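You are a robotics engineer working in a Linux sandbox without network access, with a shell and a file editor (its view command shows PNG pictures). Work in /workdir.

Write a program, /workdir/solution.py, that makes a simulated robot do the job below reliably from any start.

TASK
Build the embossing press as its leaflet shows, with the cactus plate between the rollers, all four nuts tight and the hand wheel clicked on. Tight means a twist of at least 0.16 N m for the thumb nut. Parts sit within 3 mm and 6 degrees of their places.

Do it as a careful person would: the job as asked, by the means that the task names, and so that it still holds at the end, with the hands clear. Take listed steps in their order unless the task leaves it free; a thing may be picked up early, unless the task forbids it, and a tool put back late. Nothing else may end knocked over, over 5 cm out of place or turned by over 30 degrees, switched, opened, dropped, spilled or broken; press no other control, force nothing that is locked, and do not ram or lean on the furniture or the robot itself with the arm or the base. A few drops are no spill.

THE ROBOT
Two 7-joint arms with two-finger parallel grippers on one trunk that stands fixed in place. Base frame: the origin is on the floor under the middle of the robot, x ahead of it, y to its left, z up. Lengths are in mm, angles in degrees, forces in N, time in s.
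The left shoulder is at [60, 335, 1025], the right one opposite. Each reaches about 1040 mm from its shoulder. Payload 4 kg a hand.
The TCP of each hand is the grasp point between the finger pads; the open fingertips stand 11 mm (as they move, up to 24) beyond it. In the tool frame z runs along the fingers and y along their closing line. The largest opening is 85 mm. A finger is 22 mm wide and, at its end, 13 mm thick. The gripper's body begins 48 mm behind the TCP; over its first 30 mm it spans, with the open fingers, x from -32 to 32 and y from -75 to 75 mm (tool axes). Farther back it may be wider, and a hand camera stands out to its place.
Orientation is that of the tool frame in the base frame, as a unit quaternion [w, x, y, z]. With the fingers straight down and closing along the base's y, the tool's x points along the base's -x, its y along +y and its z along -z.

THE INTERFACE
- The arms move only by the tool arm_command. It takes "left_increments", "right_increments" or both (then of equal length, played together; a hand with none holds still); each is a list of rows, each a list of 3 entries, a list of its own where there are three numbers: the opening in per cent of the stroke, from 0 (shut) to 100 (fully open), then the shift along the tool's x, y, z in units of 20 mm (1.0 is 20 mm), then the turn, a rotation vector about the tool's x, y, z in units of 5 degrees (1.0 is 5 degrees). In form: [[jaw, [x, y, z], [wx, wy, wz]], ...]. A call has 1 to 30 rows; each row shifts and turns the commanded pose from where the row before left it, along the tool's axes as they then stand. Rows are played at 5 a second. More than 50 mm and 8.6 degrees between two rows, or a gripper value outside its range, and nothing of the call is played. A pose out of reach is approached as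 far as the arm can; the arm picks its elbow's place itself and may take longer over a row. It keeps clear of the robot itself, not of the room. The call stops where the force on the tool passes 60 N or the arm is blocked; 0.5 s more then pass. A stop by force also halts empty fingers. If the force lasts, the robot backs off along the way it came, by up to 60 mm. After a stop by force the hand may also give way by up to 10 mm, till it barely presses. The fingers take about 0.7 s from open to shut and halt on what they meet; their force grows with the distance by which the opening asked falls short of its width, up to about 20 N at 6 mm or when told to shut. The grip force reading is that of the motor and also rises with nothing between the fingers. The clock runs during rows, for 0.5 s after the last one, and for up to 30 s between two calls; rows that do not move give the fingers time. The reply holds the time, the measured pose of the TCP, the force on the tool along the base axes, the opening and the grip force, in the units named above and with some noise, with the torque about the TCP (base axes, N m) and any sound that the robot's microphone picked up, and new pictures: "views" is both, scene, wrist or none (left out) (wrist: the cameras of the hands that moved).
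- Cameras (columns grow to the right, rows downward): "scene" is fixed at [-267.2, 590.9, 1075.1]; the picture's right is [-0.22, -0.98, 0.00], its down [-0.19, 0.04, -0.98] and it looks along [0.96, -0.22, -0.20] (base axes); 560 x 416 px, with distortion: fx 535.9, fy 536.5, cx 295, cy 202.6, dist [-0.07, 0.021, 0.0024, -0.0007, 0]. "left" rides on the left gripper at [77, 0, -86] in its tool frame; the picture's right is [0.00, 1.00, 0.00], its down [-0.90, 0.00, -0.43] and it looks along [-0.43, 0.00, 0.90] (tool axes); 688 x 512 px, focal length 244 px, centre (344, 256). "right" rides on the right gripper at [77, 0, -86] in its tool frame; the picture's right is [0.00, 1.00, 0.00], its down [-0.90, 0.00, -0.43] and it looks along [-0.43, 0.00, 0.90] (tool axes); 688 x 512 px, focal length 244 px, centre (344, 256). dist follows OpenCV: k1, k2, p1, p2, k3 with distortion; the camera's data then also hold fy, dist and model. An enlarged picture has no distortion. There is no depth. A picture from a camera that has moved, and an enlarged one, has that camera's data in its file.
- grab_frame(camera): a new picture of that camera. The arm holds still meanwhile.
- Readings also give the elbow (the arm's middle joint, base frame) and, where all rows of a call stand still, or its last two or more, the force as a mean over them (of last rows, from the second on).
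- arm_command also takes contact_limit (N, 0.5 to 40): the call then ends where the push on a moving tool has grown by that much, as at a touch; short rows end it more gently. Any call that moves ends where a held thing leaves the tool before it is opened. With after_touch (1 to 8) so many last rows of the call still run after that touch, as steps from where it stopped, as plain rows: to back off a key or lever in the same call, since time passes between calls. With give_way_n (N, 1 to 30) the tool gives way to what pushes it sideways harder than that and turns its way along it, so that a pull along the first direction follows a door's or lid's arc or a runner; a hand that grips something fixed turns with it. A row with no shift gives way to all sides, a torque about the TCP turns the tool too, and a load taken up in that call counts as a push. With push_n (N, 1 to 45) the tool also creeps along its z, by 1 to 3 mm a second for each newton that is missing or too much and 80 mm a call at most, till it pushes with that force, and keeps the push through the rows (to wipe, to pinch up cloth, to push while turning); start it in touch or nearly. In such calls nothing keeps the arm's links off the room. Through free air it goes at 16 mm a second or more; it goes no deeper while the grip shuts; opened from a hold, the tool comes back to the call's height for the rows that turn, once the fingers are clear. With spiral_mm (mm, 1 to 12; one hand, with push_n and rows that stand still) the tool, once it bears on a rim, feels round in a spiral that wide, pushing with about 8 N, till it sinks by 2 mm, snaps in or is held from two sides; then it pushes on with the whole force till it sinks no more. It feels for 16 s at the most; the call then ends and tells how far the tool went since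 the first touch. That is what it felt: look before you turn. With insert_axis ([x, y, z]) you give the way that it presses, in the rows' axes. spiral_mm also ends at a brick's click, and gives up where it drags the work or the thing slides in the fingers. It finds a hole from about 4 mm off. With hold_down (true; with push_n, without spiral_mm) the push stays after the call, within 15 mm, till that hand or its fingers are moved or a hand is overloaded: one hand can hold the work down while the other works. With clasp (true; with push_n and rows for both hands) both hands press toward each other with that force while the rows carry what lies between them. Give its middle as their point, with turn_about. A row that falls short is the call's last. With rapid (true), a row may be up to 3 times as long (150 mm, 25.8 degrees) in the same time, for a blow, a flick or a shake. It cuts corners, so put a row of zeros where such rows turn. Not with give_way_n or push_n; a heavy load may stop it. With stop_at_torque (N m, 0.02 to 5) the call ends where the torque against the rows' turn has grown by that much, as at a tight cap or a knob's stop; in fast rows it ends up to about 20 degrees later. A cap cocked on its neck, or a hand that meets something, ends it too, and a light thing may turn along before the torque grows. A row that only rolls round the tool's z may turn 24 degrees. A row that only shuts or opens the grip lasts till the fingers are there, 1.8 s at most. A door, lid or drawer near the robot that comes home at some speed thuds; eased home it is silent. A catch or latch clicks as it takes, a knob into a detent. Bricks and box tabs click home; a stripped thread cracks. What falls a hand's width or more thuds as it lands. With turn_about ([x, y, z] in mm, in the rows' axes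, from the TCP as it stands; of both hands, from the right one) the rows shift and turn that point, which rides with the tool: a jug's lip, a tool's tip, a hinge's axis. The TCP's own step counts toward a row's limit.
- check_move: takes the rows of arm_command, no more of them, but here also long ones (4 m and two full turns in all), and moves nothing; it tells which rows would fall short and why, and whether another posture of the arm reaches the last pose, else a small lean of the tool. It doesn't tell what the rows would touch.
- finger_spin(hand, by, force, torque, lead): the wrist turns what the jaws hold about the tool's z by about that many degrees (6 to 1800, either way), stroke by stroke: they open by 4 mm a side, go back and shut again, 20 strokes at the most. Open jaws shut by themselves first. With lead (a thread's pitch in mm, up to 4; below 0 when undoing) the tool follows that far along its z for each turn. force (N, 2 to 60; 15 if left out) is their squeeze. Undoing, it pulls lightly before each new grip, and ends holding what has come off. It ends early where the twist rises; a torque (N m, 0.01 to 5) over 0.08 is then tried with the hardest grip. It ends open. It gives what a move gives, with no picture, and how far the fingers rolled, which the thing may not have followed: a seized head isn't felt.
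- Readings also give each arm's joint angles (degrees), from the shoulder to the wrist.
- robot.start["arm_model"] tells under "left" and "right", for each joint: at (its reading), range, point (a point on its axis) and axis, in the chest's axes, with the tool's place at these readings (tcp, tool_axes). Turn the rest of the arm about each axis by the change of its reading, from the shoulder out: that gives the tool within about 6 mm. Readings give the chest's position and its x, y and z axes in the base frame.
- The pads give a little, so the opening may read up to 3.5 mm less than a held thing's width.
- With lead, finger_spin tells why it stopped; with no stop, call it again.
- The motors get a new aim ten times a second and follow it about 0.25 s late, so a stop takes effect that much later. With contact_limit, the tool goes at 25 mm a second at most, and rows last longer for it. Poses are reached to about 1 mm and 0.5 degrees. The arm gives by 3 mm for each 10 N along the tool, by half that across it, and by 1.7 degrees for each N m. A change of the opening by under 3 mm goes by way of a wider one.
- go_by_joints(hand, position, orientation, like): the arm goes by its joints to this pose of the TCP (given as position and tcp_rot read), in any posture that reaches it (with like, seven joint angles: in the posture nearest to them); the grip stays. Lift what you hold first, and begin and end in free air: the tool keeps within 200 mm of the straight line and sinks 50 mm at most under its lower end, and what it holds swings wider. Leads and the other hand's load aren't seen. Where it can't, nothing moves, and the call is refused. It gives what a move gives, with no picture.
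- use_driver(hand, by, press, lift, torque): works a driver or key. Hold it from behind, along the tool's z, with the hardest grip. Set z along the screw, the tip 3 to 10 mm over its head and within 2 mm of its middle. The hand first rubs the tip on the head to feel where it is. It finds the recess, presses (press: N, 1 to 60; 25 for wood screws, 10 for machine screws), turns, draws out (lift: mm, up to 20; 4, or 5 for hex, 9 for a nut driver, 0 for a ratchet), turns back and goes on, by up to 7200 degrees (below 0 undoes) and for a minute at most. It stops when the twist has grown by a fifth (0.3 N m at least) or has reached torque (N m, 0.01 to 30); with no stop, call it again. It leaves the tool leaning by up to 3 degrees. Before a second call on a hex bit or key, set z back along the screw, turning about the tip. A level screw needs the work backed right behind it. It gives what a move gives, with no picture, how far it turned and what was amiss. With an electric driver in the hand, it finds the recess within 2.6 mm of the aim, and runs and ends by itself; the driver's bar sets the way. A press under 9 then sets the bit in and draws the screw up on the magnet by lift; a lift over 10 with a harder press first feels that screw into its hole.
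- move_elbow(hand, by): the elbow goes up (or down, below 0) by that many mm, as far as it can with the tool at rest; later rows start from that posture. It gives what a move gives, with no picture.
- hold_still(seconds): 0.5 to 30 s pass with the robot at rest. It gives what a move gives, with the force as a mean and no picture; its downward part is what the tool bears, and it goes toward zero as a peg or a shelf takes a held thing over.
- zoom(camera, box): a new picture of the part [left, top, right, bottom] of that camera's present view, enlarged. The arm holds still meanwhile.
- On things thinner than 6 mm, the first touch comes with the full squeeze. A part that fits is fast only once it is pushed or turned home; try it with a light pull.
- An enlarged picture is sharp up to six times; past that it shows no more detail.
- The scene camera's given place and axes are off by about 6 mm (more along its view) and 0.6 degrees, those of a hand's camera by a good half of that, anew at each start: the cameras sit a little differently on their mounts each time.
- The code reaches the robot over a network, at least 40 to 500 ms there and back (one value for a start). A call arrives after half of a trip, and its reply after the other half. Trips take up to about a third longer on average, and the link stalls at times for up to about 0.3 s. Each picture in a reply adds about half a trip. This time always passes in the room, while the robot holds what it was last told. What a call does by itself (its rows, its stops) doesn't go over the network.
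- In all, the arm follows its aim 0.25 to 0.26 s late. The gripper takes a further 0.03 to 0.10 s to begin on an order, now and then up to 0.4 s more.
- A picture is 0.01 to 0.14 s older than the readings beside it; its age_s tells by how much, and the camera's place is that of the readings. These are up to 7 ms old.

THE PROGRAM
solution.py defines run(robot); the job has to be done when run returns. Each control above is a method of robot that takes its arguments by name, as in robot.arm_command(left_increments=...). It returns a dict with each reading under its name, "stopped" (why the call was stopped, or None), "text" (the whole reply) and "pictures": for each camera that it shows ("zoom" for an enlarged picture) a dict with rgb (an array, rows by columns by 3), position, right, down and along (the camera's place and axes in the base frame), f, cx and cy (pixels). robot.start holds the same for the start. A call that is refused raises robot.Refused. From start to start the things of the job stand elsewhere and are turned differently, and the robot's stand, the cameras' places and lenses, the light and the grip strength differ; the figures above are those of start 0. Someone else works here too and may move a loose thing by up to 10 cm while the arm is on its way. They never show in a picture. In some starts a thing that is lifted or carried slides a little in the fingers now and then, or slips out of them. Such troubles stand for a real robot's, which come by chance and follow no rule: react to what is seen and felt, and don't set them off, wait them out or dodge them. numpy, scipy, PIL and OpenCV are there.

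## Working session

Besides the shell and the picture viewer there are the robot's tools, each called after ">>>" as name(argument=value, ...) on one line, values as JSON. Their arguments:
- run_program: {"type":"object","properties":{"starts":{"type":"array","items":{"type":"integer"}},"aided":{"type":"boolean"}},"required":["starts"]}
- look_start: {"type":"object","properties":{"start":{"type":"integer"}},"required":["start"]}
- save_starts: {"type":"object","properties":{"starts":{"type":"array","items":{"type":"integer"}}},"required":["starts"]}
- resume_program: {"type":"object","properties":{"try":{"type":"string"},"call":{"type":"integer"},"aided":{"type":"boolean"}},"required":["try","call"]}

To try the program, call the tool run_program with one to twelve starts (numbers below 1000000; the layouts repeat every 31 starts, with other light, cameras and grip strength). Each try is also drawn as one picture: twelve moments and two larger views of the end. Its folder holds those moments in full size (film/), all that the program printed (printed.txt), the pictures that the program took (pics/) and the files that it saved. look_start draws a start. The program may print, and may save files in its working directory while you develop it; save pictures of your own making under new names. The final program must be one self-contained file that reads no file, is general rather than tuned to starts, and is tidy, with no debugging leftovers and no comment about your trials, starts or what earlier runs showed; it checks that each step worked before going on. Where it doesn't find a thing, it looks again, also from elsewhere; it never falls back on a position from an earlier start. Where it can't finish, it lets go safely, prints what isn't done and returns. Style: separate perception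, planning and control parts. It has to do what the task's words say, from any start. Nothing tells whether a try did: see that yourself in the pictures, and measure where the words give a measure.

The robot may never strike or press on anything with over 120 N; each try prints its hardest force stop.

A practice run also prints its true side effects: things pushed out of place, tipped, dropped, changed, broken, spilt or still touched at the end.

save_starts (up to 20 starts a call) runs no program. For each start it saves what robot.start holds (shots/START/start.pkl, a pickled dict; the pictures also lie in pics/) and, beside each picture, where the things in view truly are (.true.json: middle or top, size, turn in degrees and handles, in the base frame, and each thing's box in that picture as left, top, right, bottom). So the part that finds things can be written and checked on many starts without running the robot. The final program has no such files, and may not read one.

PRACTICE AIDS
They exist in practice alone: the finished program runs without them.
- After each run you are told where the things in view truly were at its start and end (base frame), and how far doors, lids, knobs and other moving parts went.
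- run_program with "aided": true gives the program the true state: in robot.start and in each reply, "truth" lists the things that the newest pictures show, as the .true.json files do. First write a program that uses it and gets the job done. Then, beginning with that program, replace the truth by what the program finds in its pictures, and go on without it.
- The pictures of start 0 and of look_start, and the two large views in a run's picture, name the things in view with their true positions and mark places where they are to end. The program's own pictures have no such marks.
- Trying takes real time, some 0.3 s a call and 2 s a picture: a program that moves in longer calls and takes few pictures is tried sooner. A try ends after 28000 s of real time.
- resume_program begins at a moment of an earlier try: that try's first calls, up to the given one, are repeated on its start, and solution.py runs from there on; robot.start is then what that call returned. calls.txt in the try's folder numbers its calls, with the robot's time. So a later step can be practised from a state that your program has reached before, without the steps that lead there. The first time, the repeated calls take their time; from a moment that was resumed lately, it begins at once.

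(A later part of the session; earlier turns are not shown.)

```bash
cd /workdir; cat src/60_arm.py src/65_lookout.py; cat dev/plan.py dev/resume.py dev/s.py dev/build.py
```

```text
# ======================================================================================
# Control: one arm
# ======================================================================================

SHOULDERS = {"left": (60, 335, 1025), "right": (60, -335, 1025)}
JOINT_SIGNS = {"left": np.array([-1, 1, 1, 1, 1, 1, 1]), "right": np.array([1, 1, -1, 1, -1, 1, -1])}


class Trouble(Exception):
    """A step didn't go as planned."""


def camera_pose(picture):
    axes = np.array([picture[name] for name in ("right", "down", "along")]).T
    return pose(picture["position"], Rotation.from_matrix(axes).as_matrix())


class Arm:
    """Moves one arm, keeps track of where its tool is, and takes its pictures.

    base is the robot's pose, aim where the tool was told to be, and measured where it reads to be.
    While the hand is in among things, way_out is the pose to which it can go straight back.
    """

    def __init__(self, robot, side):
        self.robot, self.side = robot, side
        self.outward = np.sign(SHOULDERS[side][1])
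        self.base = shift(z=-BENCH_HEIGHT)
        self.opening, self.load, self.way_out = FULL_GAP, None, None
        self.calibrated = self.parked = False
        self.read(robot.start)
        self.aim = self.measured
        self.mount = inverse(self.measured) @ self.base @ camera_pose(robot.start["pictures"][side])

    @property
    def shoulder(self):
        return self.base @ pose(SHOULDERS[self.side])

    @property
    def boxes(self):
        return hand_boxes(round(self.gap)) + ([held_box(self.load.kind, self.load.hold)] if self.load else [])

    @property
    def holding(self):
        return self.load is not None and -4.5 < self.gap - self.load.width < 2.5

    def distance(self, point):
        """How far a point is from the shoulder, seen from above."""
        return length(self.shoulder[:2, 3] - point[:2])

    def rebase(self, press):
        """Goes over to the axes of the press, which has been found at this pose."""
        self.base, self.aim, self.measured = (inverse(press) @ matrix for matrix in (self.base, self.aim, self.measured))

    def read(self, reply):
        w, x, y, z = reply[self.side + "_tcp_rot"]
        self.measured = self.base @ pose(reply[self.side + "_position"], Rotation.from_quat([x, y, z, w]).as_matrix())
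        self.gap = reply[self.side + "_finger_gap"]
        self.force = self.base[:3, :3] @ reply[self.side + "_force"]
        self.joints = JOINT_SIGNS[self.side] * reply[self.side + "_joint angles"]
        self.text = reply["text"]
        self.stopped = reply["stopped"] or ""
        self.heard = str(reply.get("heard", ""))

    def arrive(self, reply, goal):
        """Takes in the reply to a move; tells whether the goal was reached without a stop."""
        self.read(reply)
        self.parked = False
        reached = not self.stopped and not any(words in self.text for words in ("out of reach", "measured one"))
        self.aim = goal if reached and difference(goal, self.measured)[0] < 6 else self.measured
        return reached

    def play(self, poses, **options):
        """Runs straight from pose to pose; tells whether the last one was reached without a stop."""
        steps = [inverse(a) @ b for a, b in itertools.pairwise([self.aim, *poses])]
        rows = [[100 * self.opening / FULL_GAP, (step[:3, 3] / 20).tolist(), (rotation_vector(step) / 5).tolist()]
                for step in steps]
        for first in range(0, len(rows), 30):
            reply = self.robot.arm_command(**{self.side + "_increments": rows[first:first + 30]}, **options)
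            if not self.arrive(reply, poses[first:first + 30][-1]):
                return False
        return True

    def move(self, goal, stride=15.0, **options):
        return self.play(interpolate(self.aim, goal, stride), **options)

    def push(self, direction, force, spiral=0.0, rows=3):
        """Bears on along a direction with a force, feeling round for the way in if a spiral is given."""
        options = {"spiral_mm": spiral} if spiral else {}
        self.play([self.aim] * rows, push_n=force, insert_axis=(direction @ self.aim[:3, :3]).tolist(), **options)
        self.aim = self.measured

    def spin(self, **options):
        """Turns what is between the fingers, stroke by stroke; gives how far they rolled."""
        reply = self.robot.finger_spin(hand=self.side, **options)
        self.read(reply)
        self.aim, self.opening = self.measured, self.gap
        return abs(reply.get("fingers rolled", 0))

    def set_fingers(self, opening):
        self.opening = float(np.clip(opening, 0, FULL_GAP))
        self.play([self.aim] * 2)

    def go_by_joints(self, goal):
        """Swings the joints evenly to a pose, ending with the elbow up."""
        target = inverse(self.base) @ goal
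        x, y, z, w = Rotation.from_matrix(target[:3, :3]).as_quat().tolist()
        like = JOINT_SIGNS[self.side] * Posture(self.shoulder, goal).joints
        reply = self.robot.go_by_joints(hand=self.side, position=target[:3, 3].tolist(), orientation=[w, x, y, z],
                                        like=like.tolist())
        return self.arrive(reply, goal)

    def travel(self, goal, obstacles):
        """Goes to a pose by a clear way; tells whether there was one."""
        for stops in itertools.islice(Routes(self, goal, obstacles), 3):
            note("route", *[show(stop) for stop in stops])
            for done, stop in enumerate(stops):
                try:
                    arrived = self.go_by_joints(stop)
                except self.robot.Refused as refusal:
                    note("refused", refusal)
                    if done:
                        raise Trouble(f"the {self.side} arm can't go on") from refusal
                    break
                if not arrived:
                    raise Trouble(f"the {self.side} arm was stopped on its way")
            else:
                return True
        return False

    def view(self, picture):
        return View(picture, between(self.aim, self.measured, 0.25) @ self.mount, self.mount, self.gap)

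    def zoom(self, points):
        """An enlarged picture that takes in the points, as far as the camera sees them."""
        lens = self.robot.start["pictures"][self.side]
        size = np.array(lens["rgb"].shape[1::-1])
        local = apply(inverse(self.aim @ self.mount), points)
        pixels = np.clip(local[:, :2] / np.maximum(local[:, 2:], 1) * lens["f"] + size / 2, 0, size)
        low, high = pixels.min(0), pixels.max(0)
        half = size * np.clip(((high - low) / size).max(), 1 / 6, 1) / 2
        centre = np.clip((low + high) / 2, half, size - half)
        box = [int(round(value)) for value in (*(centre - half), *(centre + half))]
        return self.view(self.robot.zoom(camera=self.side, box=box)["pictures"]["zoom"])


# ======================================================================================
# Control: looking round
# ======================================================================================

ZONES = [((0, 10), (190, 145)), ((260, -20), (135, 115)), ((280, 190), (115, 130)),
         ((-300, -15), (170, 115)), ((-300, 190), (130, 140))]
PRESS_TOP = np.array(list(itertools.product((-60, 60), (-48, 48), (30, 96))))


def patch(centre, half):
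    """A grid of points over a level rectangle."""
    return np.array([(centre[0] + s * half[0], centre[1] + t * half[1], 0)
                     for s in (-1, -0.5, 0, 0.5, 1) for t in (-1, -0.5, 0, 0.5, 1)])


def around(thing, margin):
    """Points that take in a thing with a margin round it."""
    corners = thing.kind.shape.corners
    box = apply(thing.place, list(itertools.product(*zip(corners.min(0), corners.max(0)))))
    return box + margin * unit((box - thing.position) * [1, 1, 0])


class Lookout:
    """Takes the hands' cameras to where they are needed, and keeps the scene up to date."""

    def __init__(self, robot):
        self.robot = robot
        self.scene = Scene()
        self.arms = [Arm(robot, side) for side in SHOULDERS]
        self.sightings = []

    def obstacles(self):
        return Obstacles(self.scene.clouds())

    def first_views(self):
        """Yields sets of views from where the robot stands: those of the start, then with the wrists rolled."""
        pictures = dict(self.robot.start["pictures"])
        for roll in (0, 70, -140):
            for arm in self.arms if roll else ():
                arm.move(arm.aim @ turn(Z, roll), contact_limit=6)
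                pictures[arm.side] = self.robot.grab_frame(camera=arm.side)["pictures"][arm.side]
            overview = View(pictures["scene"], self.arms[0].base @ camera_pose(pictures["scene"]))
            yield [arm.view(pictures[arm.side]) for arm in self.arms] + [overview]

    def find_press(self):
        """Finds the frame roughly, and puts the arm that is nearer to it first."""
        for views in self.first_views():
            press = find_frame(views, self.arms[0].base)
            if press is not None:
                self.rebase(press)
                self.arms.sort(key=lambda arm: arm.distance(np.zeros(3)))
                return
        raise Trouble("the press's frame can't be found")

    def rebase(self, press):
        for arm in self.arms:
            if not arm.calibrated:
                arm.rebase(press)

    def engage(self, arm):
        """Gets the other arm out of the way, and makes sure that this one's camera is calibrated."""
        for other in self.arms:
            if other is not arm:
                self.park(other)
        if not arm.calibrated:
            self.calibrate(arm)

    def park(self, arm):
        if not arm.parked:
            if not any(arm.travel(tool, self.obstacles()) for tool in parking_poses(arm)[:4]):
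                raise Trouble(f"the {arm.side} arm finds no way to its rest")
            arm.parked = True

    def look(self, arm, points, distance, earlier=(), wish=None, frame=None):
        """A view of the points, or None if the arm can't get one. The picture takes in the frame points too."""
        obstacles = self.obstacles()
        for tool in itertools.islice(viewpoints(arm, points, distance, obstacles, self.scene.hidden, earlier, wish), 8):
            if arm.travel(tool, obstacles):
                return arm.zoom(points if frame is None else frame)
        return None

    def calibrate(self, arm):
        """Finds the frame's pose and the camera's seat on the hand from views of the frame at several rolls."""
        def wish(roll, side):
            def cost(tools, posture):
                cameras = tools @ CAMERA
                bearing = dot(unit(40 * Z - cameras[:, :3, 3]), cameras[:, :3, 0])
                return abs(posture.roll - roll) / 2 + 40 * abs(bearing - 0.5 * side)
            return cost

        eyes, top = [], apply(shift(z=40), patch((0, 0), (90, 45)))
        for distance in (240, 270, 220):
            if not self.arms[0].calibrated:
                view = self.look(arm, patch((0, 0), (150, 100)), distance + 60, eyes)
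                press = view and find_frame([view], arm.base)
                self.rebase(np.eye(4) if press is None else press)
            views, sense = [], 1 if arm.joints[6] > 0 else -1
            for roll, side in ((80, 0), (20, 1), (-20, -1), (-80, 0)):
                view = self.look(arm, top, distance, eyes[-1:], wish(sense * roll, side), FRAME.corners)
                if view:
                    views.append(view)
                    eyes.append(view.eye)
            if len(views) > 1:
                found = fit(FRAME, np.eye(4), views, (12, 8, 6, 4, 2, 1, 1), ON_BENCH, calibrate=True)
                note("calibration", arm.side, show(found.place), show(found.mount), found.support, found.count)
                if found.support > 0.58:
                    self.rebase(found.place)
                    arm.mount, arm.calibrated = arm.mount @ found.mount, True
                    return
        raise Trouble(f"the {arm.side} camera gets no clear view of the frame")

    def glance(self, arm, points, distance, frame=None):
        """A view of the points from a side that they haven't been seen from, or None."""
        target = points.mean(0)
        earlier = [eye for eye, seen in self.sightings if length(seen - target) < 25]
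        view = self.look(arm, points, distance, earlier[-5:], frame=frame)
        if view:
            self.sightings.append((view.eye, target))
        return view

    def zone_view(self, centre, half, distance):
        for arm in self.arms:
            if arm.distance(centre) < 1100:
                self.engage(arm)
                view = self.glance(arm, patch(centre, half), distance)
                if view:
                    return view
        return None

    def survey(self):
        """Looks over the whole bench for the tall things and the parts."""
        views = list(filter(None, (self.zone_view(*zone, 390) for zone in ZONES)))
        self.scene.things += [Thing(LEAFLET, place) for place in find_leaflets(views)]
        for kinds, view in itertools.product(([BOARD], PARTS), views):
            self.scene.update([view], kinds)
        note("survey", *[f"\n  {thing.kind.name} {show(thing.place)} {thing.score:.2f}" for thing in self.scene.things])

    def hunt(self, kind, near):
        """Looks for a missing part, first round a point and then zone by zone; gives it, or None."""
        known = self.scene.all(kind)
        zones = sorted(ZONES, key=lambda zone: length(near[:2] - zone[0]))
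        for centre, half in [(near[:2], (125, 125))] * 2 + zones * 2:
            view = self.zone_view(centre, half, 340)
            if view:
                self.scene.update([view], sought=kind)
                new = [thing for thing in self.scene.all(kind) if thing not in known]
                if new:
                    return max(new, key=by_score)
        return None

    def inspect(self, thing):
        """Looks closely at a thing from two sides. Gives it as it is found then, or None if it isn't there."""
        kind, point = thing.kind, thing.position.copy()
        for arm in sorted(self.arms, key=lambda arm: max(arm.distance(point), 860)):
            self.engage(arm)
            views = [self.glance(arm, around(thing, 8), 150 + kind.radius, around(thing, 45)) for _ in range(2)]
            views = list(filter(None, views))
            if views:
                self.scene.update(views, sought=kind)
                found = min(self.scene.all(kind), key=lambda other: length(other.position - point), default=None)
                if found is None or length(found.position - point) > kind.radius + 15:
                    return None
                if kind is PLATE:
                    found.place = self.scene.right_way_round(found, views)
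                found.failures = max(found.failures, thing.failures)
                note("inspected", show(found.place), found.score)
                return found
        raise Trouble(f"no camera can be brought near the {kind.name}")

    def missing_from_press(self, steps):
        """Looks at the press from three sides; gives those of the steps whose parts it doesn't show in their seats."""
        self.engage(self.arms[0])
        views = list(filter(None, (self.glance(self.arms[0], PRESS_TOP, 220, FRAME.corners) for _ in range(3))))
        verdicts = {step: {self.scene.shows_seated(step, view) for view in views} for step in steps}
        return [step for step in steps if False in verdicts[step] and True not in verdicts[step]]
import sys; sys.path.insert(0,'/workdir/dev')
from lib import *
def desc(tr): return tr and f'{tr.arm.side} w{tr.width} grip {inverse(tr.hold)[:3,3].round(1)} tilt {angle(tr.take.tool[:3,2],-Z):.0f} {angle(tr.leave.tool[:3,2],-Z):.0f} open {tr.take.opening-tr.width:.0f} {tr.leave.opening-tr.width:.0f} cost {tr.cost:.0f} firm {tr.firm} to {show(tr.place).round()}'
def plan_all(b,verbose=True):
    sc,pl=b.scene,b.planner
    for step in b.open_steps():
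        for k in range(3):
            if not sc.all(step.kind): print(step.name,'none'); break
            t=time.time(); th=pl.choose(step.kind); h=pl.hindrance(th)
            tr,fin=(pl.aside(h,th),False) if h else pl.toward_seat(step,th)
            if verbose or not fin or tr.cost>60: print(step.name,show(th.place)[:2].round(),'aside '+h.kind.name if h else 'seat' if fin else 'STAGE',desc(tr),f'{time.time()-t:.1f}s',flush=True)
            m=h or th; sc.things.remove(m)
            if fin or not tr: break
            sc.things.append(Thing(m.kind,moved(tr.place,-m.kind.lowest(tr.place)*Z)))
        sc.seated[step]=Thing(step.kind,step.seat)
if __name__=='__main__':
    for a in sys.argv[1:]:
        r,*n=a.split(','); print('==',a); plan_all(state(r,*map(int,n)),False)
import sys,glob,os,pickle,base64,zlib
d=sorted(glob.glob(f'/workdir/runs/{sys.argv[1]}' if '_' in sys.argv[1] else f'/workdir/runs/*_start{sys.argv[1]}'))[-1]; n=int(sys.argv[2])
blob=base64.b64encode(zlib.compress(open(f'{d}/state{n:03d}.pkl','rb').read())).decode()
open('/tmp/resume_extra.py','w').write(f'''
def run(robot):
    import base64,zlib
    robot._n={n}
    b=restore(robot,_pk.loads(zlib.decompress(base64.b64decode("{blob}")))); b.work(); b.stand_down(); b.report()
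''')
os.system('python3 /workdir/dev/build.py /tmp/resume_extra.py'); print(os.path.basename(d),n)
import sys,glob,re
run=sys.argv[1]; d=sorted(glob.glob(f'/workdir/runs/{run}' if '_' in run else f'/workdir/runs/*_start{run}'))[-1]
L=open(d+'/log.txt').read().split('\n'); pat=sys.argv[2] if len(sys.argv)>2 else None; lim=int(sys.argv[3]) if len(sys.argv)>3 else 60
on=pat is None; n=0; out=[]
for l in L:
    m=re.match(r'#(\d+) (\w+)',l)
    if m:
        n=int(m[1]); x=re.search(r' j6 [-\d.]+ (.+)$',l)
        if not x: continue
        t=x[1].replace('; the commanded pose is now the measured one','')
        if re.fullmatch(r'stopped: contact.*|.*touch.*',t) and 'heard' not in t and 'left the' not in t and m[2]=='arm_command' and len(t)<120: continue
        l=f'{m[2]} {t}'
    if l.startswith('STEP') and pat: on=bool(re.search(pat,l))
    if not on or l.startswith(('   seed','   new','   review','route','press','Trace','  ')) and not l.startswith('   slid') or not l: continue
    l=re.sub(r'-?\d+\.\d{3,}',lambda m:f'{float(m[0]):.2f}',l).replace('-0.0 ','0 ').replace('.0 ',' ').replace('.0]',']')
    out.append(f'{n} {l}'[:230])
print('\n'.join(out[:lim]))
import glob,sys,re
src=''.join(open(f).read() for f in sorted(glob.glob('/workdir/src/*.py')))
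if sys.argv[1:]==['final']:
    src=''.join(l for l in src.splitlines(True) if not l.lstrip().startswith('note('))
else:
    for f in sys.argv[1:]: src+='\n\n'+open(f).read()
    src+=open('/workdir/dev/log.py').read()
open('/workdir/solution.py','w').write(src); compile(src,'solution.py','exec'); print(len(src.splitlines()),'lines')
```

```bash
cd /workdir; cat src/30_scene.py
```

```text
# ======================================================================================
# Perception: what lies where
# ======================================================================================

def ramp(values, low, high):
    return np.clip((values - low) / (high - low), 0, 1).astype(np.float32)


def blur(image, sigma):
    return cv2.GaussianBlur(image, (0, 0), sigma)


def grown(mask, pixels):
    return cv2.dilate(mask, np.ones((2 * round(pixels) + 1,) * 2, np.uint8))


def depth_within(mask):
    return cv2.distanceTransform(np.asarray(mask, np.uint8), cv2.DIST_L2, 3)


def opened(mask, radius):
    """What is left of a mask when all that is thinner than a disc is taken away."""
    return depth_within(depth_within(mask) < radius) <= radius


def closed(mask, radius):
    return ~opened(~mask, radius)


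class Colours:
    """For each colour of the kit, how much each pixel of a view looks like it beside the grey bench."""

    def __init__(self, view, bench):
        log = np.log(blur(view.rgb.astype(np.float32), 1.0) + 4)
        red, blue, light = log[..., 0] - log[..., 1], log[..., 2] - log[..., 1], log[..., 1]
        grey = (abs(red) < 0.11) & (abs(blue) < 0.11) & (bench > 0)
        if grey.sum() < 2000:
            grey = view.clear > 0
        plain = grey & (light >= np.percentile(light[grey][::7], 40))
        red, blue = red - np.median(red[plain][::7]), blue - np.median(blue[plain][::7])
        light = light - self.bench_light(view, light, grey & (abs(blue - red) < 0.06))
        tint = np.maximum(abs(red), abs(blue))
        self.green = ramp(np.maximum(red, blue), -0.08, -0.16)
        self.masks = {
            "gold": ramp(blue, -0.33, -0.45) * ramp(red, 0.04, 0.1) * ramp(red, 0.62, 0.52),
            "wood": ramp(blue, -0.11, -0.17) * ramp(blue, -0.45, -0.35) * ramp(red, 0.09, 0.13) * ramp(red, 0.36, 0.28),
            "red": ramp(red, 0.4, 0.55) * ramp(blue, 0.1, 0.0) * ramp(blue, -0.5, -0.35),
            "black": ramp(light, -0.75, -1.05) * ramp(tint, 0.3, 0.2),
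            "slate": ramp(light, -0.1, -0.25) * ramp(light, -1.2, -0.95) * ramp(blue - red, 0.02, 0.07) * ramp(tint, 0.2, 0.15),
            "steel": ramp(light, -0.9, -0.6) * ramp(tint, 0.16, 0.11),
            "bare": ramp(abs(light), 0.45, 0.3) * ramp(tint, 0.09, 0.06),
            "cream": np.maximum(ramp(light + 3 * (red - blue), 0.25, 0.4) * ramp(tint, 0.19, 0.15), self.green),
        }
        dx, dy = (cv2.Sobel(view.log, cv2.CV_32F, *order) / 8 for order in ((1, 0), (0, 1)))
        xx, yy, xy = (np.einsum("ijk,ijk->ij", a, b) for a, b in ((dx, dx), (dy, dy), (dx, dy)))
        self.grain = np.dstack([xx - yy, 2 * xy]) / (xx + yy + 0.03 ** 2)[..., None]

    @staticmethod
    def bench_light(view, light, grey):
        """The bare bench's brightness all over the picture, shade included."""
        cell = 16
        small = np.where(grey, light, np.nan)[cell // 2::cell, cell // 2::cell]
        reach = int(np.clip(65 / view.bench_pixel / cell, 3, 14))
        padded = np.pad(small, reach, constant_values=np.nan)
        windows = np.sort(np.lib.stride_tricks.sliding_window_view(padded, (2 * reach + 1,) * 2)
                          .reshape(*small.shape, -1), axis=2)
        counts = np.isfinite(windows).sum(2, keepdims=True)
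        local = np.take_along_axis(windows, (0.6 * counts).astype(int), 2)[..., 0]
        local = np.where(counts[..., 0] > 5, local, np.median(light[grey] if grey.any() else light))
        return cv2.resize(blur(local.astype(np.float32), 1.0), tuple(view.size))


def find_leaflets(views):
    """The leaflets in their row at the back, found by the step from grey to white at their feet and sides."""
    def evidence(height, inside, *outside):
        """For each cell, how clearly the paper begins at a height on a leaflet that has its foot there."""
        steps = []
        for view in views:
            points = feet + (0, 0.577 * height, height)
            light = [view.sample(view.log, points + offset, np.nan).min(2) for offset in (inside, *outside)]
            step = ramp(light[0] - np.max(light[1:], 0), 0.03, 0.22) - 0.3
            steps.append(np.where(view.sample(view.clear, points) > 0.9, step, np.nan))
        return np.nansum(steps, 0) / np.maximum(np.isfinite(steps).sum(0), 1)

    cell, half = 3.0, 70
    xs, ys = np.meshgrid(np.arange(-1100, 600, cell), np.arange(125, 230, cell))
    feet = np.stack([xs, ys, 0 * xs], -1)
    score = 2 * cv2.blur(evidence(0, 3 * Y, -3 * Y, -12 * Y), (2 * half + 1, 1))
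    for sign, height in itertools.product(SIGNS, range(10, 90, 15)):
        score += np.roll(evidence(height, 4 * sign * X, -4 * sign * X, -9 * sign * X), sign * half, axis=1) / 6
    score[xs + half * cell > BENCH_RIGHT] = 0
    leaflets = []
    while score.max() > 0.3:
        peak = np.unravel_index(score.argmax(), score.shape)
        edges = fit(LEAFLET.shape, pose(feet[peak]), views, (5, 3), (5, 3, 0.1, 0.1, 0.1, 1))
        note("   leaflet", show(edges.place), score[peak], edges.support)
        leaflets += [edges.place] if edges.support > 0.55 else []
        score[(abs(xs - xs[peak]) < 2 * half * cell) | (ys > ys[peak] + 12)] = 0
    return leaflets


def resting_turns(kind, rest):
    """The orientations in which to look for a thing that rests in a certain way."""
    low, high = kind.headings
    if kind.round_axis is not None and abs(kind.round_axis @ rest) > 0.5:
        high = low + 1
    elif kind is PLATE or any(abs(axis @ rest) > 0.5 for axis in kind.flips):
        high = low + 180
    step = float(np.clip(400 / kind.radius, 3, 15))
    return [rotation(a * Z) @ upright(rest) for a in np.arange(low, high, step)]


def match(kind, view, layers, seed, height, turns):
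    """Slides the thing's outline, at each orientation, over the picture round a pixel.

    The layers hold the thing's colour and the direction of the picture's edges. Gives pairs of a
    score and a pose, the best first.
    """
    origin = view.cast(seed, height)
    scale = min(1.0, view.pixel_size(origin) / max(0.9, kind.radius / 36))
    half = int(1.2 * kind.radius / view.pixel_size(origin) * scale) + 5
    slide = half * 2 // 3
    side = 2 * (half + slide) + 1
    warp = np.array([[3 * scale, 0, 0], [0, 3 * scale, 0]], float)
    warp[:, 2] = 3 * (half + slide - seed * scale) + 1
    window = cv2.warpAffine(layers, warp, (3 * side,) * 2, borderValue=(0.45, 0, 0))
    window = cv2.resize(window, (side, side), interpolation=cv2.INTER_AREA)
    window[..., 1:] = 2 * blur(window[..., 1:], 1.0)
    found = []
    for axes in turns:
        place = pose(origin, axes)
        polygons = [(polygon - seed) * scale + half for polygon in view.outline(kind.shape, place, kind.colour)]
        inside = paint(polygons, (2 * half + 1,) * 2)
        rim = (grown(inside, 4) - grown(inside, 1)) * (kind.colour != "steel")
        template = np.zeros((*inside.shape, 3), np.float32)
        template[..., 0] = 0.7 * inside / (inside.sum() + 1) - 0.3 * rim / (rim.sum() + 1)
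        points, tangents = kind.shape.edges(apply(inverse(place), view.eye))
        pixels = view.project(apply(place, points))
        dx, dy = unit(view.project(apply(place, points + 0.1 * tangents)) - pixels).T
        u, v = np.clip(np.round((pixels - seed) * scale + half), 0, 2 * half).astype(int).T
        np.add.at(template[..., 1:], (v, u), np.stack([dy * dy - dx * dx, -2 * dx * dy], 1) * 0.6 / (len(u) + 1))
        _, score, _, peak = cv2.minMaxLoc(cv2.matchTemplate(window, template, cv2.TM_CCORR))
        found.append((score, pose(view.cast(seed + (np.array(peak) - slide) / scale, origin[2]), axes)))
    return sorted(found, key=lambda pair: -pair[0])


@dataclass(eq=False)
class Thing:
    """A thing at a place. The score tells how well the pictures bear it out, and pixel how sharp they were."""
    kind: Kind
    place: np.ndarray
    score: float = 1.0
    pixel: float = 0.0
    failures: int = 0

    @property
    def position(self):
        return self.place[:3, 3]

    @property
    def cloud(self):
        return apply(self.place, self.kind.shape.cloud)

    def is_at(self, place, distance, degrees):
        apart = difference(self.kind.nearest(self.place, place), place)
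        return apart[0] < distance and apart[1] < degrees

    def lies_on(self, other):
        """Whether a part of this thing is right above the other."""
        local = apply(inverse(other.place), self.cloud)
        below = apply(inverse(other.place), other.position - 1e4 * Z)
        return other.kind.shape.hides(local, below, margin=-1.0).sum() > 5 and self.position[2] > other.position[2]


def by_score(thing):
    return thing.score


class Scene:
    """The press with the parts seated in it, the things found lying about, and a plan of the bench top."""

    PASSABLE, GOOD = 0.5, 0.72
    CELL = 3.0

    def __init__(self):
        self.seated = {}
        self.things = []
        xs, ys = np.meshgrid(np.arange(-490, BENCH_RIGHT, self.CELL), np.arange(BENCH_FRONT, BENCH_BACK, self.CELL))
        self.cells = np.stack([xs, ys, 0 * xs], -1)
        self.bare = np.zeros(xs.shape, bool)
        self.wood = np.zeros(xs.shape, bool)

    def all(self, kind):
        return [thing for thing in self.things if thing.kind is kind]

    def loose_parts(self, but=None):
        return [thing for thing in self.things if thing.kind in PARTS and thing is not but]

    def everything(self):
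        return [*self.seated.values(), *self.things]

    def solids(self, without=()):
        return [(FRAME, np.eye(4))] + [(thing.kind.shape, thing.place) for thing in self.everything() if thing not in without]

    def solid_clouds(self, without=()):
        return [apply(place, shape.cloud) for shape, place in self.solids(without)]

    def clouds(self, without=()):
        """Points on all that stands on the bench. Where tall things haven't been found yet, they fill the room."""
        clouds = self.solid_clouds(without)
        clouds += [self.cells[self.wood] + height * Z for height in (3, 11)]
        leaflets = [leaflet.position[0] for leaflet in self.all(LEAFLET)]
        unknown = [(UNKNOWN_LEFT, self.all(BOARD)), (UNKNOWN_BACK_LEFT, min(leaflets, default=0) < -400),
                   (UNKNOWN_BACK, max(leaflets, default=-400) > -400)]
        return clouds + [shape.cloud for shape, found in unknown if not found]

    def hidden(self, points, eye, without=()):
        """The share of the points that things hide from an eye."""
        hidden = np.zeros(len(points), bool)
        for shape, place in self.solids(without):
            if shape in (FRAME, LEAFLET.shape, BOARD.shape):
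                hidden |= shape.hides(apply(inverse(place), points), apply(inverse(place), eye))
        return hidden.mean()

    def free_spots(self, radius, without=()):
        """Well-spaced points of bare bench with so much room round them, each with the room that it has."""
        free = np.pad(self.bare & ~self.wood, 1)
        for shape, place in self.solids(without):
            outline = cv2.convexHull(((apply(place, shape.corners) - self.cells[0, 0])[:, :2] / self.CELL + 1).astype(np.float32))
            free &= paint([outline[:, 0]], free.shape[::-1]) == 0
        room = depth_within(free)[1:-1, 1:-1] * self.CELL
        spots = []
        while room.max() > radius:
            peak = np.unravel_index(room.argmax(), room.shape)
            spots.append((self.cells[peak], room[peak]))
            room[np.linalg.norm(self.cells - self.cells[peak], axis=2) < 30] = 0
        return spots

    def blockers(self, views, point, radius):
        """The solids that may hide something round a point."""
        def in_the_way(view, corners):
            pixels, reach = view.project(corners) - view.project(point), radius / view.pixel_size(point)
            return (pixels.max(0) > -reach).all() and (pixels.min(0) < reach).all()

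        return [(shape, place) for shape, place in self.solids()
                if any(in_the_way(view, apply(place, shape.corners)) for view in views)]

    def bench_pixels(self, view):
        """The pixels that show the bench top or what lies on it."""
        pixels = np.stack(np.meshgrid(*[np.arange(0, n, 4) + 1.5 for n in view.size]), -1)
        x, y, _ = np.moveaxis(view.cast(pixels, 0), 2, 0)
        on_top = (x > self.cells[0, 0, 0]) & (x < BENCH_RIGHT) & (y > BENCH_FRONT + 3) & (y < BENCH_BACK)
        mask = cv2.resize(on_top.astype(np.float32), tuple(view.size), interpolation=cv2.INTER_NEAREST) * view.clear
        return mask * (1 - covered(view, [(LEAFLET.shape, leaflet.place) for leaflet in self.all(LEAFLET)]))

    def colours(self, view):
        if view.colours is None:
            view.colours = Colours(view, self.bench_pixels(view))
        return view.colours

    def fill(self, kind, place, view, blockers):
        """How much of the thing's outline has its colour, and what share of it the view can show."""
        polygons = view.outline(kind.shape, place, kind.colour)
        low, high = np.vstack(polygons).min(0), np.vstack(polygons).max(0)
        stride = (high - low).max() / 24 + 1e-6
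        rows, columns = np.nonzero(paint([(polygon - low) / stride for polygon in polygons], (25, 25)))
        points = view.cast(low + stride * np.stack([columns, rows], 1), place[2, 3])
        colour = view.sample(self.colours(view).masks[kind.colour], points)
        shown = view.sample(view.clear, points) > 0.9
        for shape, other in blockers:
            local = inverse(other)
            shown &= (colour > 0.5) | ~shape.hides(apply(local, points), apply(local, view.eye), margin=0.5)
        return float(colour[shown].sum() / (shown.sum() + 1e-6)), float(shown.mean())

    def rated(self, kind, guess, views, reaches, slack, blockers):
        result = fit(kind.shape, guess, views, reaches, slack, blockers=blockers)
        fills, shown = np.array([self.fill(kind, result.place, view, blockers) for view in views]).T
        fill = fills @ shown / (shown.sum() + 1e-6)
        score = result.support * min(1.0, fill / 0.75) * min(1.0, 0.5 + shown.max())
        return Thing(kind, result.place, score * (kind.lowest(result.place) > -2.5), views[0].pixel_size(result.place[:3, 3]))

    def lying(self, kind, guess, views, blockers):
        """Fits a thing that rests in one of its usual ways, if the guess is near one."""
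        rests = sorted(kind.rests, key=lambda rest: abs(guess[2, 3] - rest[1]))
        for (up, height), same in itertools.product(rests, kind.symmetries):
            axis = (guess @ same)[:3, :3] @ up
            if angle(axis, Z) < 9 and abs(guess[2, 3] - height) < 4:
                start = pose(views[0].slide(guess[:3, 3], height), rotation(swing(axis, Z)) @ guess[:3, :3])
                return self.rated(kind, start, views, (max(3, kind.radius / 10), 2, 1), LEVEL, blockers)
        return None

    def leaning(self, kind, guess, views, blockers):
        """Fits a thing at any height and tilt near the guess."""
        reaches = (max(4, kind.radius / 9), 3, 1.5, 1)
        best = self.rated(kind, guess, views, reaches, FREE, blockers)
        axes = [unit(axis * [1, 1, 0]) for axis in kind.squared(guess)[:3, :3].T if abs(axis[2]) < 0.6]
        for degrees, enough in ((0, 0.88), (14, 0.88), (30, 0.82), (48, 0.78))[:2 + len(views)]:
            for lean in [sign * degrees * axis for axis in axes for sign in SIGNS] if degrees else [0 * Z]:
                if best.score > enough:
                    return best
                start = pose(guess[:3, 3], rotation(lean) @ guess[:3, :3])
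                floor = start[2, 3] - kind.lowest(start) + (0 if degrees else 12)
                start[:3, 3] = views[0].slide(start[:3, 3], max(floor, start[2, 3] * (kind.lowest(guess) > 25)))
                best = max(best, self.rated(kind, start, views, reaches, FREE, blockers), key=by_score)
        return best

    def locate(self, kind, guess, views, flat=None):
        """Fits a thing near a guess, as resting in a usual way unless the pictures speak against it."""
        blockers = self.blockers(views, guess[:3, 3], 1.3 * kind.radius)
        best = flat = flat or self.lying(kind, guess, views, blockers)
        if not flat or kind is not BOARD and flat.score < (0.93 if kind in (FEED_TABLE, PLATE, CAP_BAR) else 0.8):
            free = self.leaning(kind, flat.place if flat else guess, views, blockers)
            flat = max(filter(None, (flat, self.lying(kind, free.place, views, blockers))), key=by_score, default=None)
            best = flat if flat and flat.score > free.score - (0.05 if len(views) > 1 else 0.12) else free
        if kind.near_flip is not None:
            slack = LEVEL if best is flat else FREE
            flipped = self.rated(kind, kind.squared(best.place) @ turn(kind.near_flip, 180), views, (3, 2, 1), slack, blockers)
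            best = flipped if flipped.score > best.score + 0.1 * (kind is NUT) * np.sign(best.place[2, 2]) else best
        return best

    def seeds(self, kind, view, anywhere):
        """Yields pixels near which an unknown thing of the kind may lie, with the layers for matching."""
        colours, pixel = self.colours(view), view.bench_pixel
        bench, tried = self.bench_pixels(view), np.zeros(view.size[::-1], np.uint8)
        known = None
        for _ in range(12):
            if known != len(self.things):
                known = len(self.things)
                alike = [(thing.kind.shape, thing.place) for thing in self.everything()
                         if kind.colour in thing.kind.shape.colours or thing.kind is BOARD and kind is not FEED_TABLE]
                free = bench * (1 - grown(covered(view, alike), 1.5 / pixel))
                colour = colours.masks[kind.colour] * free
                patches = colour > 0.5
                if kind is STEEL_ROLLER and anywhere:
                    patches &= closed(patches & (np.linalg.norm(colours.grain, axis=2) > 0.4), 16 / pixel)
                elif kind is STEEL_ROLLER:
                    patches &= closed(colours.masks["wood"] > 0.5, 20 / pixel)
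                patches = opened(closed(patches, (20 if kind is BOARD else 3) / pixel), kind.girth / 2 / pixel)
                if not patches.any():
                    return
                weight = cv2.blur(cv2.blur(patches.astype(np.float32), (round(kind.radius / pixel),) * 2), (9, 9)) * patches
                unknown = np.maximum(covered(view, self.solids()), 1 - view.clear) * (colour < 0.5)
                layers = np.dstack([colour + 0.45 * unknown, colours.grain * free[..., None]])
            _, strength, _, seed = cv2.minMaxLoc(weight * (1 - tried))
            if strength < 0.15:
                return
            cv2.circle(tried, seed, round(0.9 * kind.radius / pixel), 1, -1)
            yield np.array(seed, float), layers

    def search(self, kind, views, anywhere=False):
        """Adds the things of a kind that the first view shows and that aren't known yet.

        They are looked for on the bench and in their holders or, with anywhere, also on top of the press.
        """
        for seed, layers in self.seeds(kind, views[0], anywhere):
            floors = [floor for floor in PRESS_FLOORS if (abs(views[0].cast(seed, floor)[:2]) < (115, 70)).all()]
            found = [self.find_on(floor, kind, views, layers, seed) for floor in [0] + floors * anywhere]
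            best = max(filter(None, found), key=by_score, default=None)
            if best and best.score > 0.25:
                self.add(self.locate(kind, best.place, views, best))

    def find_on(self, floor, kind, views, layers, seed):
        """The best fit of a thing that rests on a floor at some height, near a pixel of the first view; or None."""
        best = None
        for up, height in kind.rests:
            found = match(kind, views[0], layers, seed, floor + height, resting_turns(kind, up))
            blockers = self.blockers(views, found[0][1][:3, 3], 1.3 * kind.radius)
            for score, guess in found[:2]:
                if score > max(0.6, found[0][0] - 0.04):
                    thing = (self.rated(kind, guess, views, (9, 5, 3, 1.5, 1), FREE, blockers) if floor
                             else self.lying(kind, guess, views, blockers))
                    best = thing if best is None or thing.score > best.score + 0.05 else best
            note("   seed", kind.name, seed, floor, round(found[0][0], 2), best and round(best.score, 2))
            if found[0][0] < 0.45 or best and best.score > self.GOOD:
                break
        return best

    def add(self, new):
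        """Enters a thing unless a better-founded one of its colour takes its room; worse ones are dropped."""
        rivals = [thing for thing in self.things if thing.kind.colour == new.kind.colour
                  and length(thing.position - new.position) < 0.9 * min(thing.kind.radius, new.kind.radius)]
        if new.score > self.PASSABLE and all(thing.score < new.score for thing in rivals):
            note("   new", new.kind.name, show(new.place), round(new.score, 2))
            self.things = [thing for thing in self.things if thing not in rivals] + [new]

    def review(self, thing, views):
        """Corrects a known thing by new views that show it well enough. A doubtful one is taken off the list
        and given back, so that a search may find something better there."""
        self.things.remove(thing)
        blockers = self.blockers(views, thing.position, 1.3 * thing.kind.radius)
        fills, shown = np.array([self.fill(thing.kind, thing.place, view, blockers) for view in views]).T
        sharper = views[0].pixel_size(thing.position) < 1.3 * thing.pixel
        if shown.min() > 0.6 and (sharper or fills.max() < 0.6 or thing.score < self.GOOD):
            again = self.locate(thing.kind, thing.place, views) if fills.max() > 0.3 else Thing(thing.kind, thing.place, 0.0)
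            note("   review", thing.kind.name, show(again.place), round(thing.score, 2), round(again.score, 2), fills)
            if len(views) > 1 or again.score > thing.score - 0.1 or again.score < 0.8 * self.PASSABLE:
                thing.place, thing.score, thing.pixel = again.place, again.score, again.pixel
            if thing.score < self.GOOD:
                return thing
        self.things.append(thing)
        return None

    def chart(self, views):
        """Enters in the plan where the views show bare bench and where a wooden holder."""
        wood, through = np.zeros((2, *self.wood.shape), bool)
        for view in views:
            masks = self.colours(view).masks
            bench = self.bench_pixels(view) * (1 - grown(covered(view, self.solids()), 2 / view.bench_pixel))
            seen = {name: opened(masks[name] * bench > 0.5, 2.5 / view.bench_pixel).astype(np.float32)
                    for name in ("bare", "wood")}
            self.bare |= view.sample(seen["bare"], self.cells) > 0.5
            wood |= view.sample(seen["wood"], self.cells + 8 * Z) > 0.5
            through |= view.sample(seen["bare"], self.cells + 5 * Z) > 0.5
        self.wood = (self.wood | wood) & ~through

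    def update(self, views, kinds=PARTS, sought=None):
        """Checks the known things against new views, drops those that have gone, and adds new ones.

        A kind that is sought is looked for first, and also where it isn't usually found.
        """
        for kind in sorted(kinds, key=lambda kind: kind is not sought):
            doubtful = [self.review(thing, views) for thing in self.all(kind)]
            room = kind.count - sum(step.kind is kind for step in self.seated)
            if sum(thing.score > self.GOOD for thing in self.all(kind)) < room:
                self.search(kind, views, anywhere=kind is sought)
            for thing in filter(None, doubtful):
                self.add(thing)
            surplus = sorted(self.all(kind), key=lambda thing: -thing.score)[room:]
            self.things = [thing for thing in self.things if thing not in surplus]
        self.chart(views)

    def right_way_round(self, plate, views):
        """The plate's pose with the cacti's tops toward its +y: their arms are on that side of its middle line."""
        u, v = np.meshgrid(np.arange(-84, 85.0), np.arange(-22, 23.0))
        points = apply(plate.place, np.stack([u, v, 0 * u + 3], -1))
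        green = sum(view.sample(self.colours(view).green * view.clear, points) for view in views)
        arms = (abs(abs(u) - 80) < 3) | (abs(abs(u) - 54) < 3)
        balance = (green * arms * np.sign(v) * (abs(abs(v) - 7) < 5)).sum() / (green[arms].sum() + 1)
        note("plate balance", balance, green.sum())
        return plate.place if balance > 0 else plate.place @ turn(Z, 180)

    def recheck(self, thing, view):
        """Fits the thing to one more view, near its known place and at the known height and tilt."""
        slack = (4, 4, 0.3, 0.3, 0.3, 3)
        return fit(thing.kind.shape, thing.place, [view], (5, 2.5, 1), slack, blockers=self.solids([thing]))

    def press_offset(self, view, extra):
        """Where a view shows the press, which should be at the origin. extra are solids that may hide it."""
        found = fit(FRAME, np.eye(4), [view], (4, 2, 1), PRESS_SLACK, blockers=self.solids()[1:] + extra)
        note("press", show(found.place), found.support, found.count)
        return found.place if found.support > 0.35 else np.eye(4)

    def shows_seated(self, step, view):
        """Whether a view of the press shows a step's part in its seat; None where it shows too little of it."""
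        seat = self.press_offset(view, [(step.kind.shape, step.seat)]) @ step.seat
        blockers = self.solids([self.seated.get(step)])
        seen = fit(step.kind.shape, seat, [view], (4, 2, 1), SEAT_SLACK, blockers=blockers)
        distance, degrees = difference(seat, seen.place)
        note("SEAT", step.name, show(inverse(seat) @ seen.place), seen.support, seen.count)
        return seen.support > 0.5 and distance < 5 and degrees < 7 if seen.count > 20 else None
```

```bash
cd /workdir; export OMP_NUM_THREADS=1 OPENBLAS_NUM_THREADS=1; (timeout 400 python3 dev/plan.py 017_start2 017_start11 > /tmp/p1.txt 2>&1 &) ; timeout 400 python3 dev/plan.py 017_start5 017_start23 > /tmp/p2.txt 2>&1; sleep 5; cat /tmp/p1.txt /tmp/p2.txt; ls runs | tail -12; ls runs/018_start18/state*; head -5 runs/018_start18/calls.txt; wc -l runs/018_start18/calls.txt
```

```text
== 017_start2
upper front block [345. 189.] STAGE right w19 grip [-20.5   0.   20.5] tilt 45 45 open 16 16 cost 65 firm True to [185. -75.  16.  60.   0.   0.] 5.1s
right feed table [185.  51.] aside cap bar right w16 grip [  0.    0.  -23.1] tilt 2 0 open 16 16 cost 8 firm True to [293. -78.   5.  90.   0. 180.] 3.0s
left feed table [-277.  274.] STAGE None 1.3s
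cactus plate [  0. 115.] seat right w52 grip [-58.    0.   19.1] tilt 0 0 open 16 16 cost 61 firm True to [ 0.  0. 52.  0.  0.  0.] 3.1s
thumb nut 1 [-199.   58.] STAGE right w24 grip [ 0.   1.9 21.9] tilt 15 15 open 16 16 cost 18 firm True to [-112.  -90.    7.  180.    0.    0.] 5.6s
thumb nut 2 [-308.   45.] STAGE left w24 grip [ 0.   8.  19.7] tilt 0 0 open 16 16 cost 24 firm True to [-112.  -90.    7.  -30.    0.    0.] 7.7s
thumb nut 3 [-232.  122.] STAGE left w24 grip [ 0.  -1.4 19.5] tilt 8 8 open 16 16 cost 28 firm True to [-112.  -90.    7.  150.    0.    0.] 3.9s
thumb nut 4 [-323.  117.] STAGE left w24 grip [ 0.  10.8 21.5] tilt 8 8 open 16 16 cost 34 firm True to [-112.  -90.    7.  150.    0.    0.] 6.5s
== 017_start11
right feed table [-195.  149.] STAGE left w80 grip [  0.    2.2 -14. ] tilt 9 23 open 5 5 cost 65 firm False to [ 248.  -81.    3. -150.    0. -180.] 1.9s
== 017_start5
right feed table [-32. -79.] STAGE left w80 grip [  0.  -16.6 -14.8] tilt 30 30 open 5 5 cost 128 firm False to [167. -66.   3. 150.   0. 180.] 3.3s
left feed table [249. 194.] STAGE right w80 grip [  0.   -9.7 -13. ] tilt 7 8 open 5 5 cost 59 firm True to [191. -48.   3.  30.   0. 180.] 1.3s
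back cap bar [328. -35.] STAGE None 3.4s
thumb nut 4 [-301.  214.] STAGE right w24 grip [ 0.  10.7 20.5] tilt 8 8 open 16 16 cost 14 firm True to [-118.  -90.    7.  -45.    0.    0.] 2.5s
== 017_start23
left feed table none
thumb nut 3 [-262.  304.] STAGE left w24 grip [ 0.  10.8 21.5] tilt 8 8 open 16 16 cost 16 firm True to [ 77. -93.   7. -75.   0.   0.] 3.8s
thumb nut 4 [-182.  290.] STAGE left w24 grip [ 0.   8.7 21. ] tilt 23 22 open 16 16 cost 28 firm True to [ 77. -93.   7. -90.   0.   0.] 6.1s
016_start0
016_start11
016_start18
016_start23
017_start11
017_start18
017_start2
017_start23
017_start5
018_start18
019_start3
019_start4
runs/018_start18/state263.pkl
runs/018_start18/state284.pkl
runs/018_start18/state305.pkl
runs/018_start18/state329.pkl
runs/018_start18/state347.pkl
runs/018_start18/state370.pkl
runs/018_start18/state394.pkl
runs/018_start18/state399.pkl
runs/018_start18/state410.pkl
1 11.6 s go_by_joints
2 17.7 s go_by_joints
3 17.8 s zoom
4 22.5 s go_by_joints
5 22.8 s zoom
410 runs/018_start18/calls.txt
```

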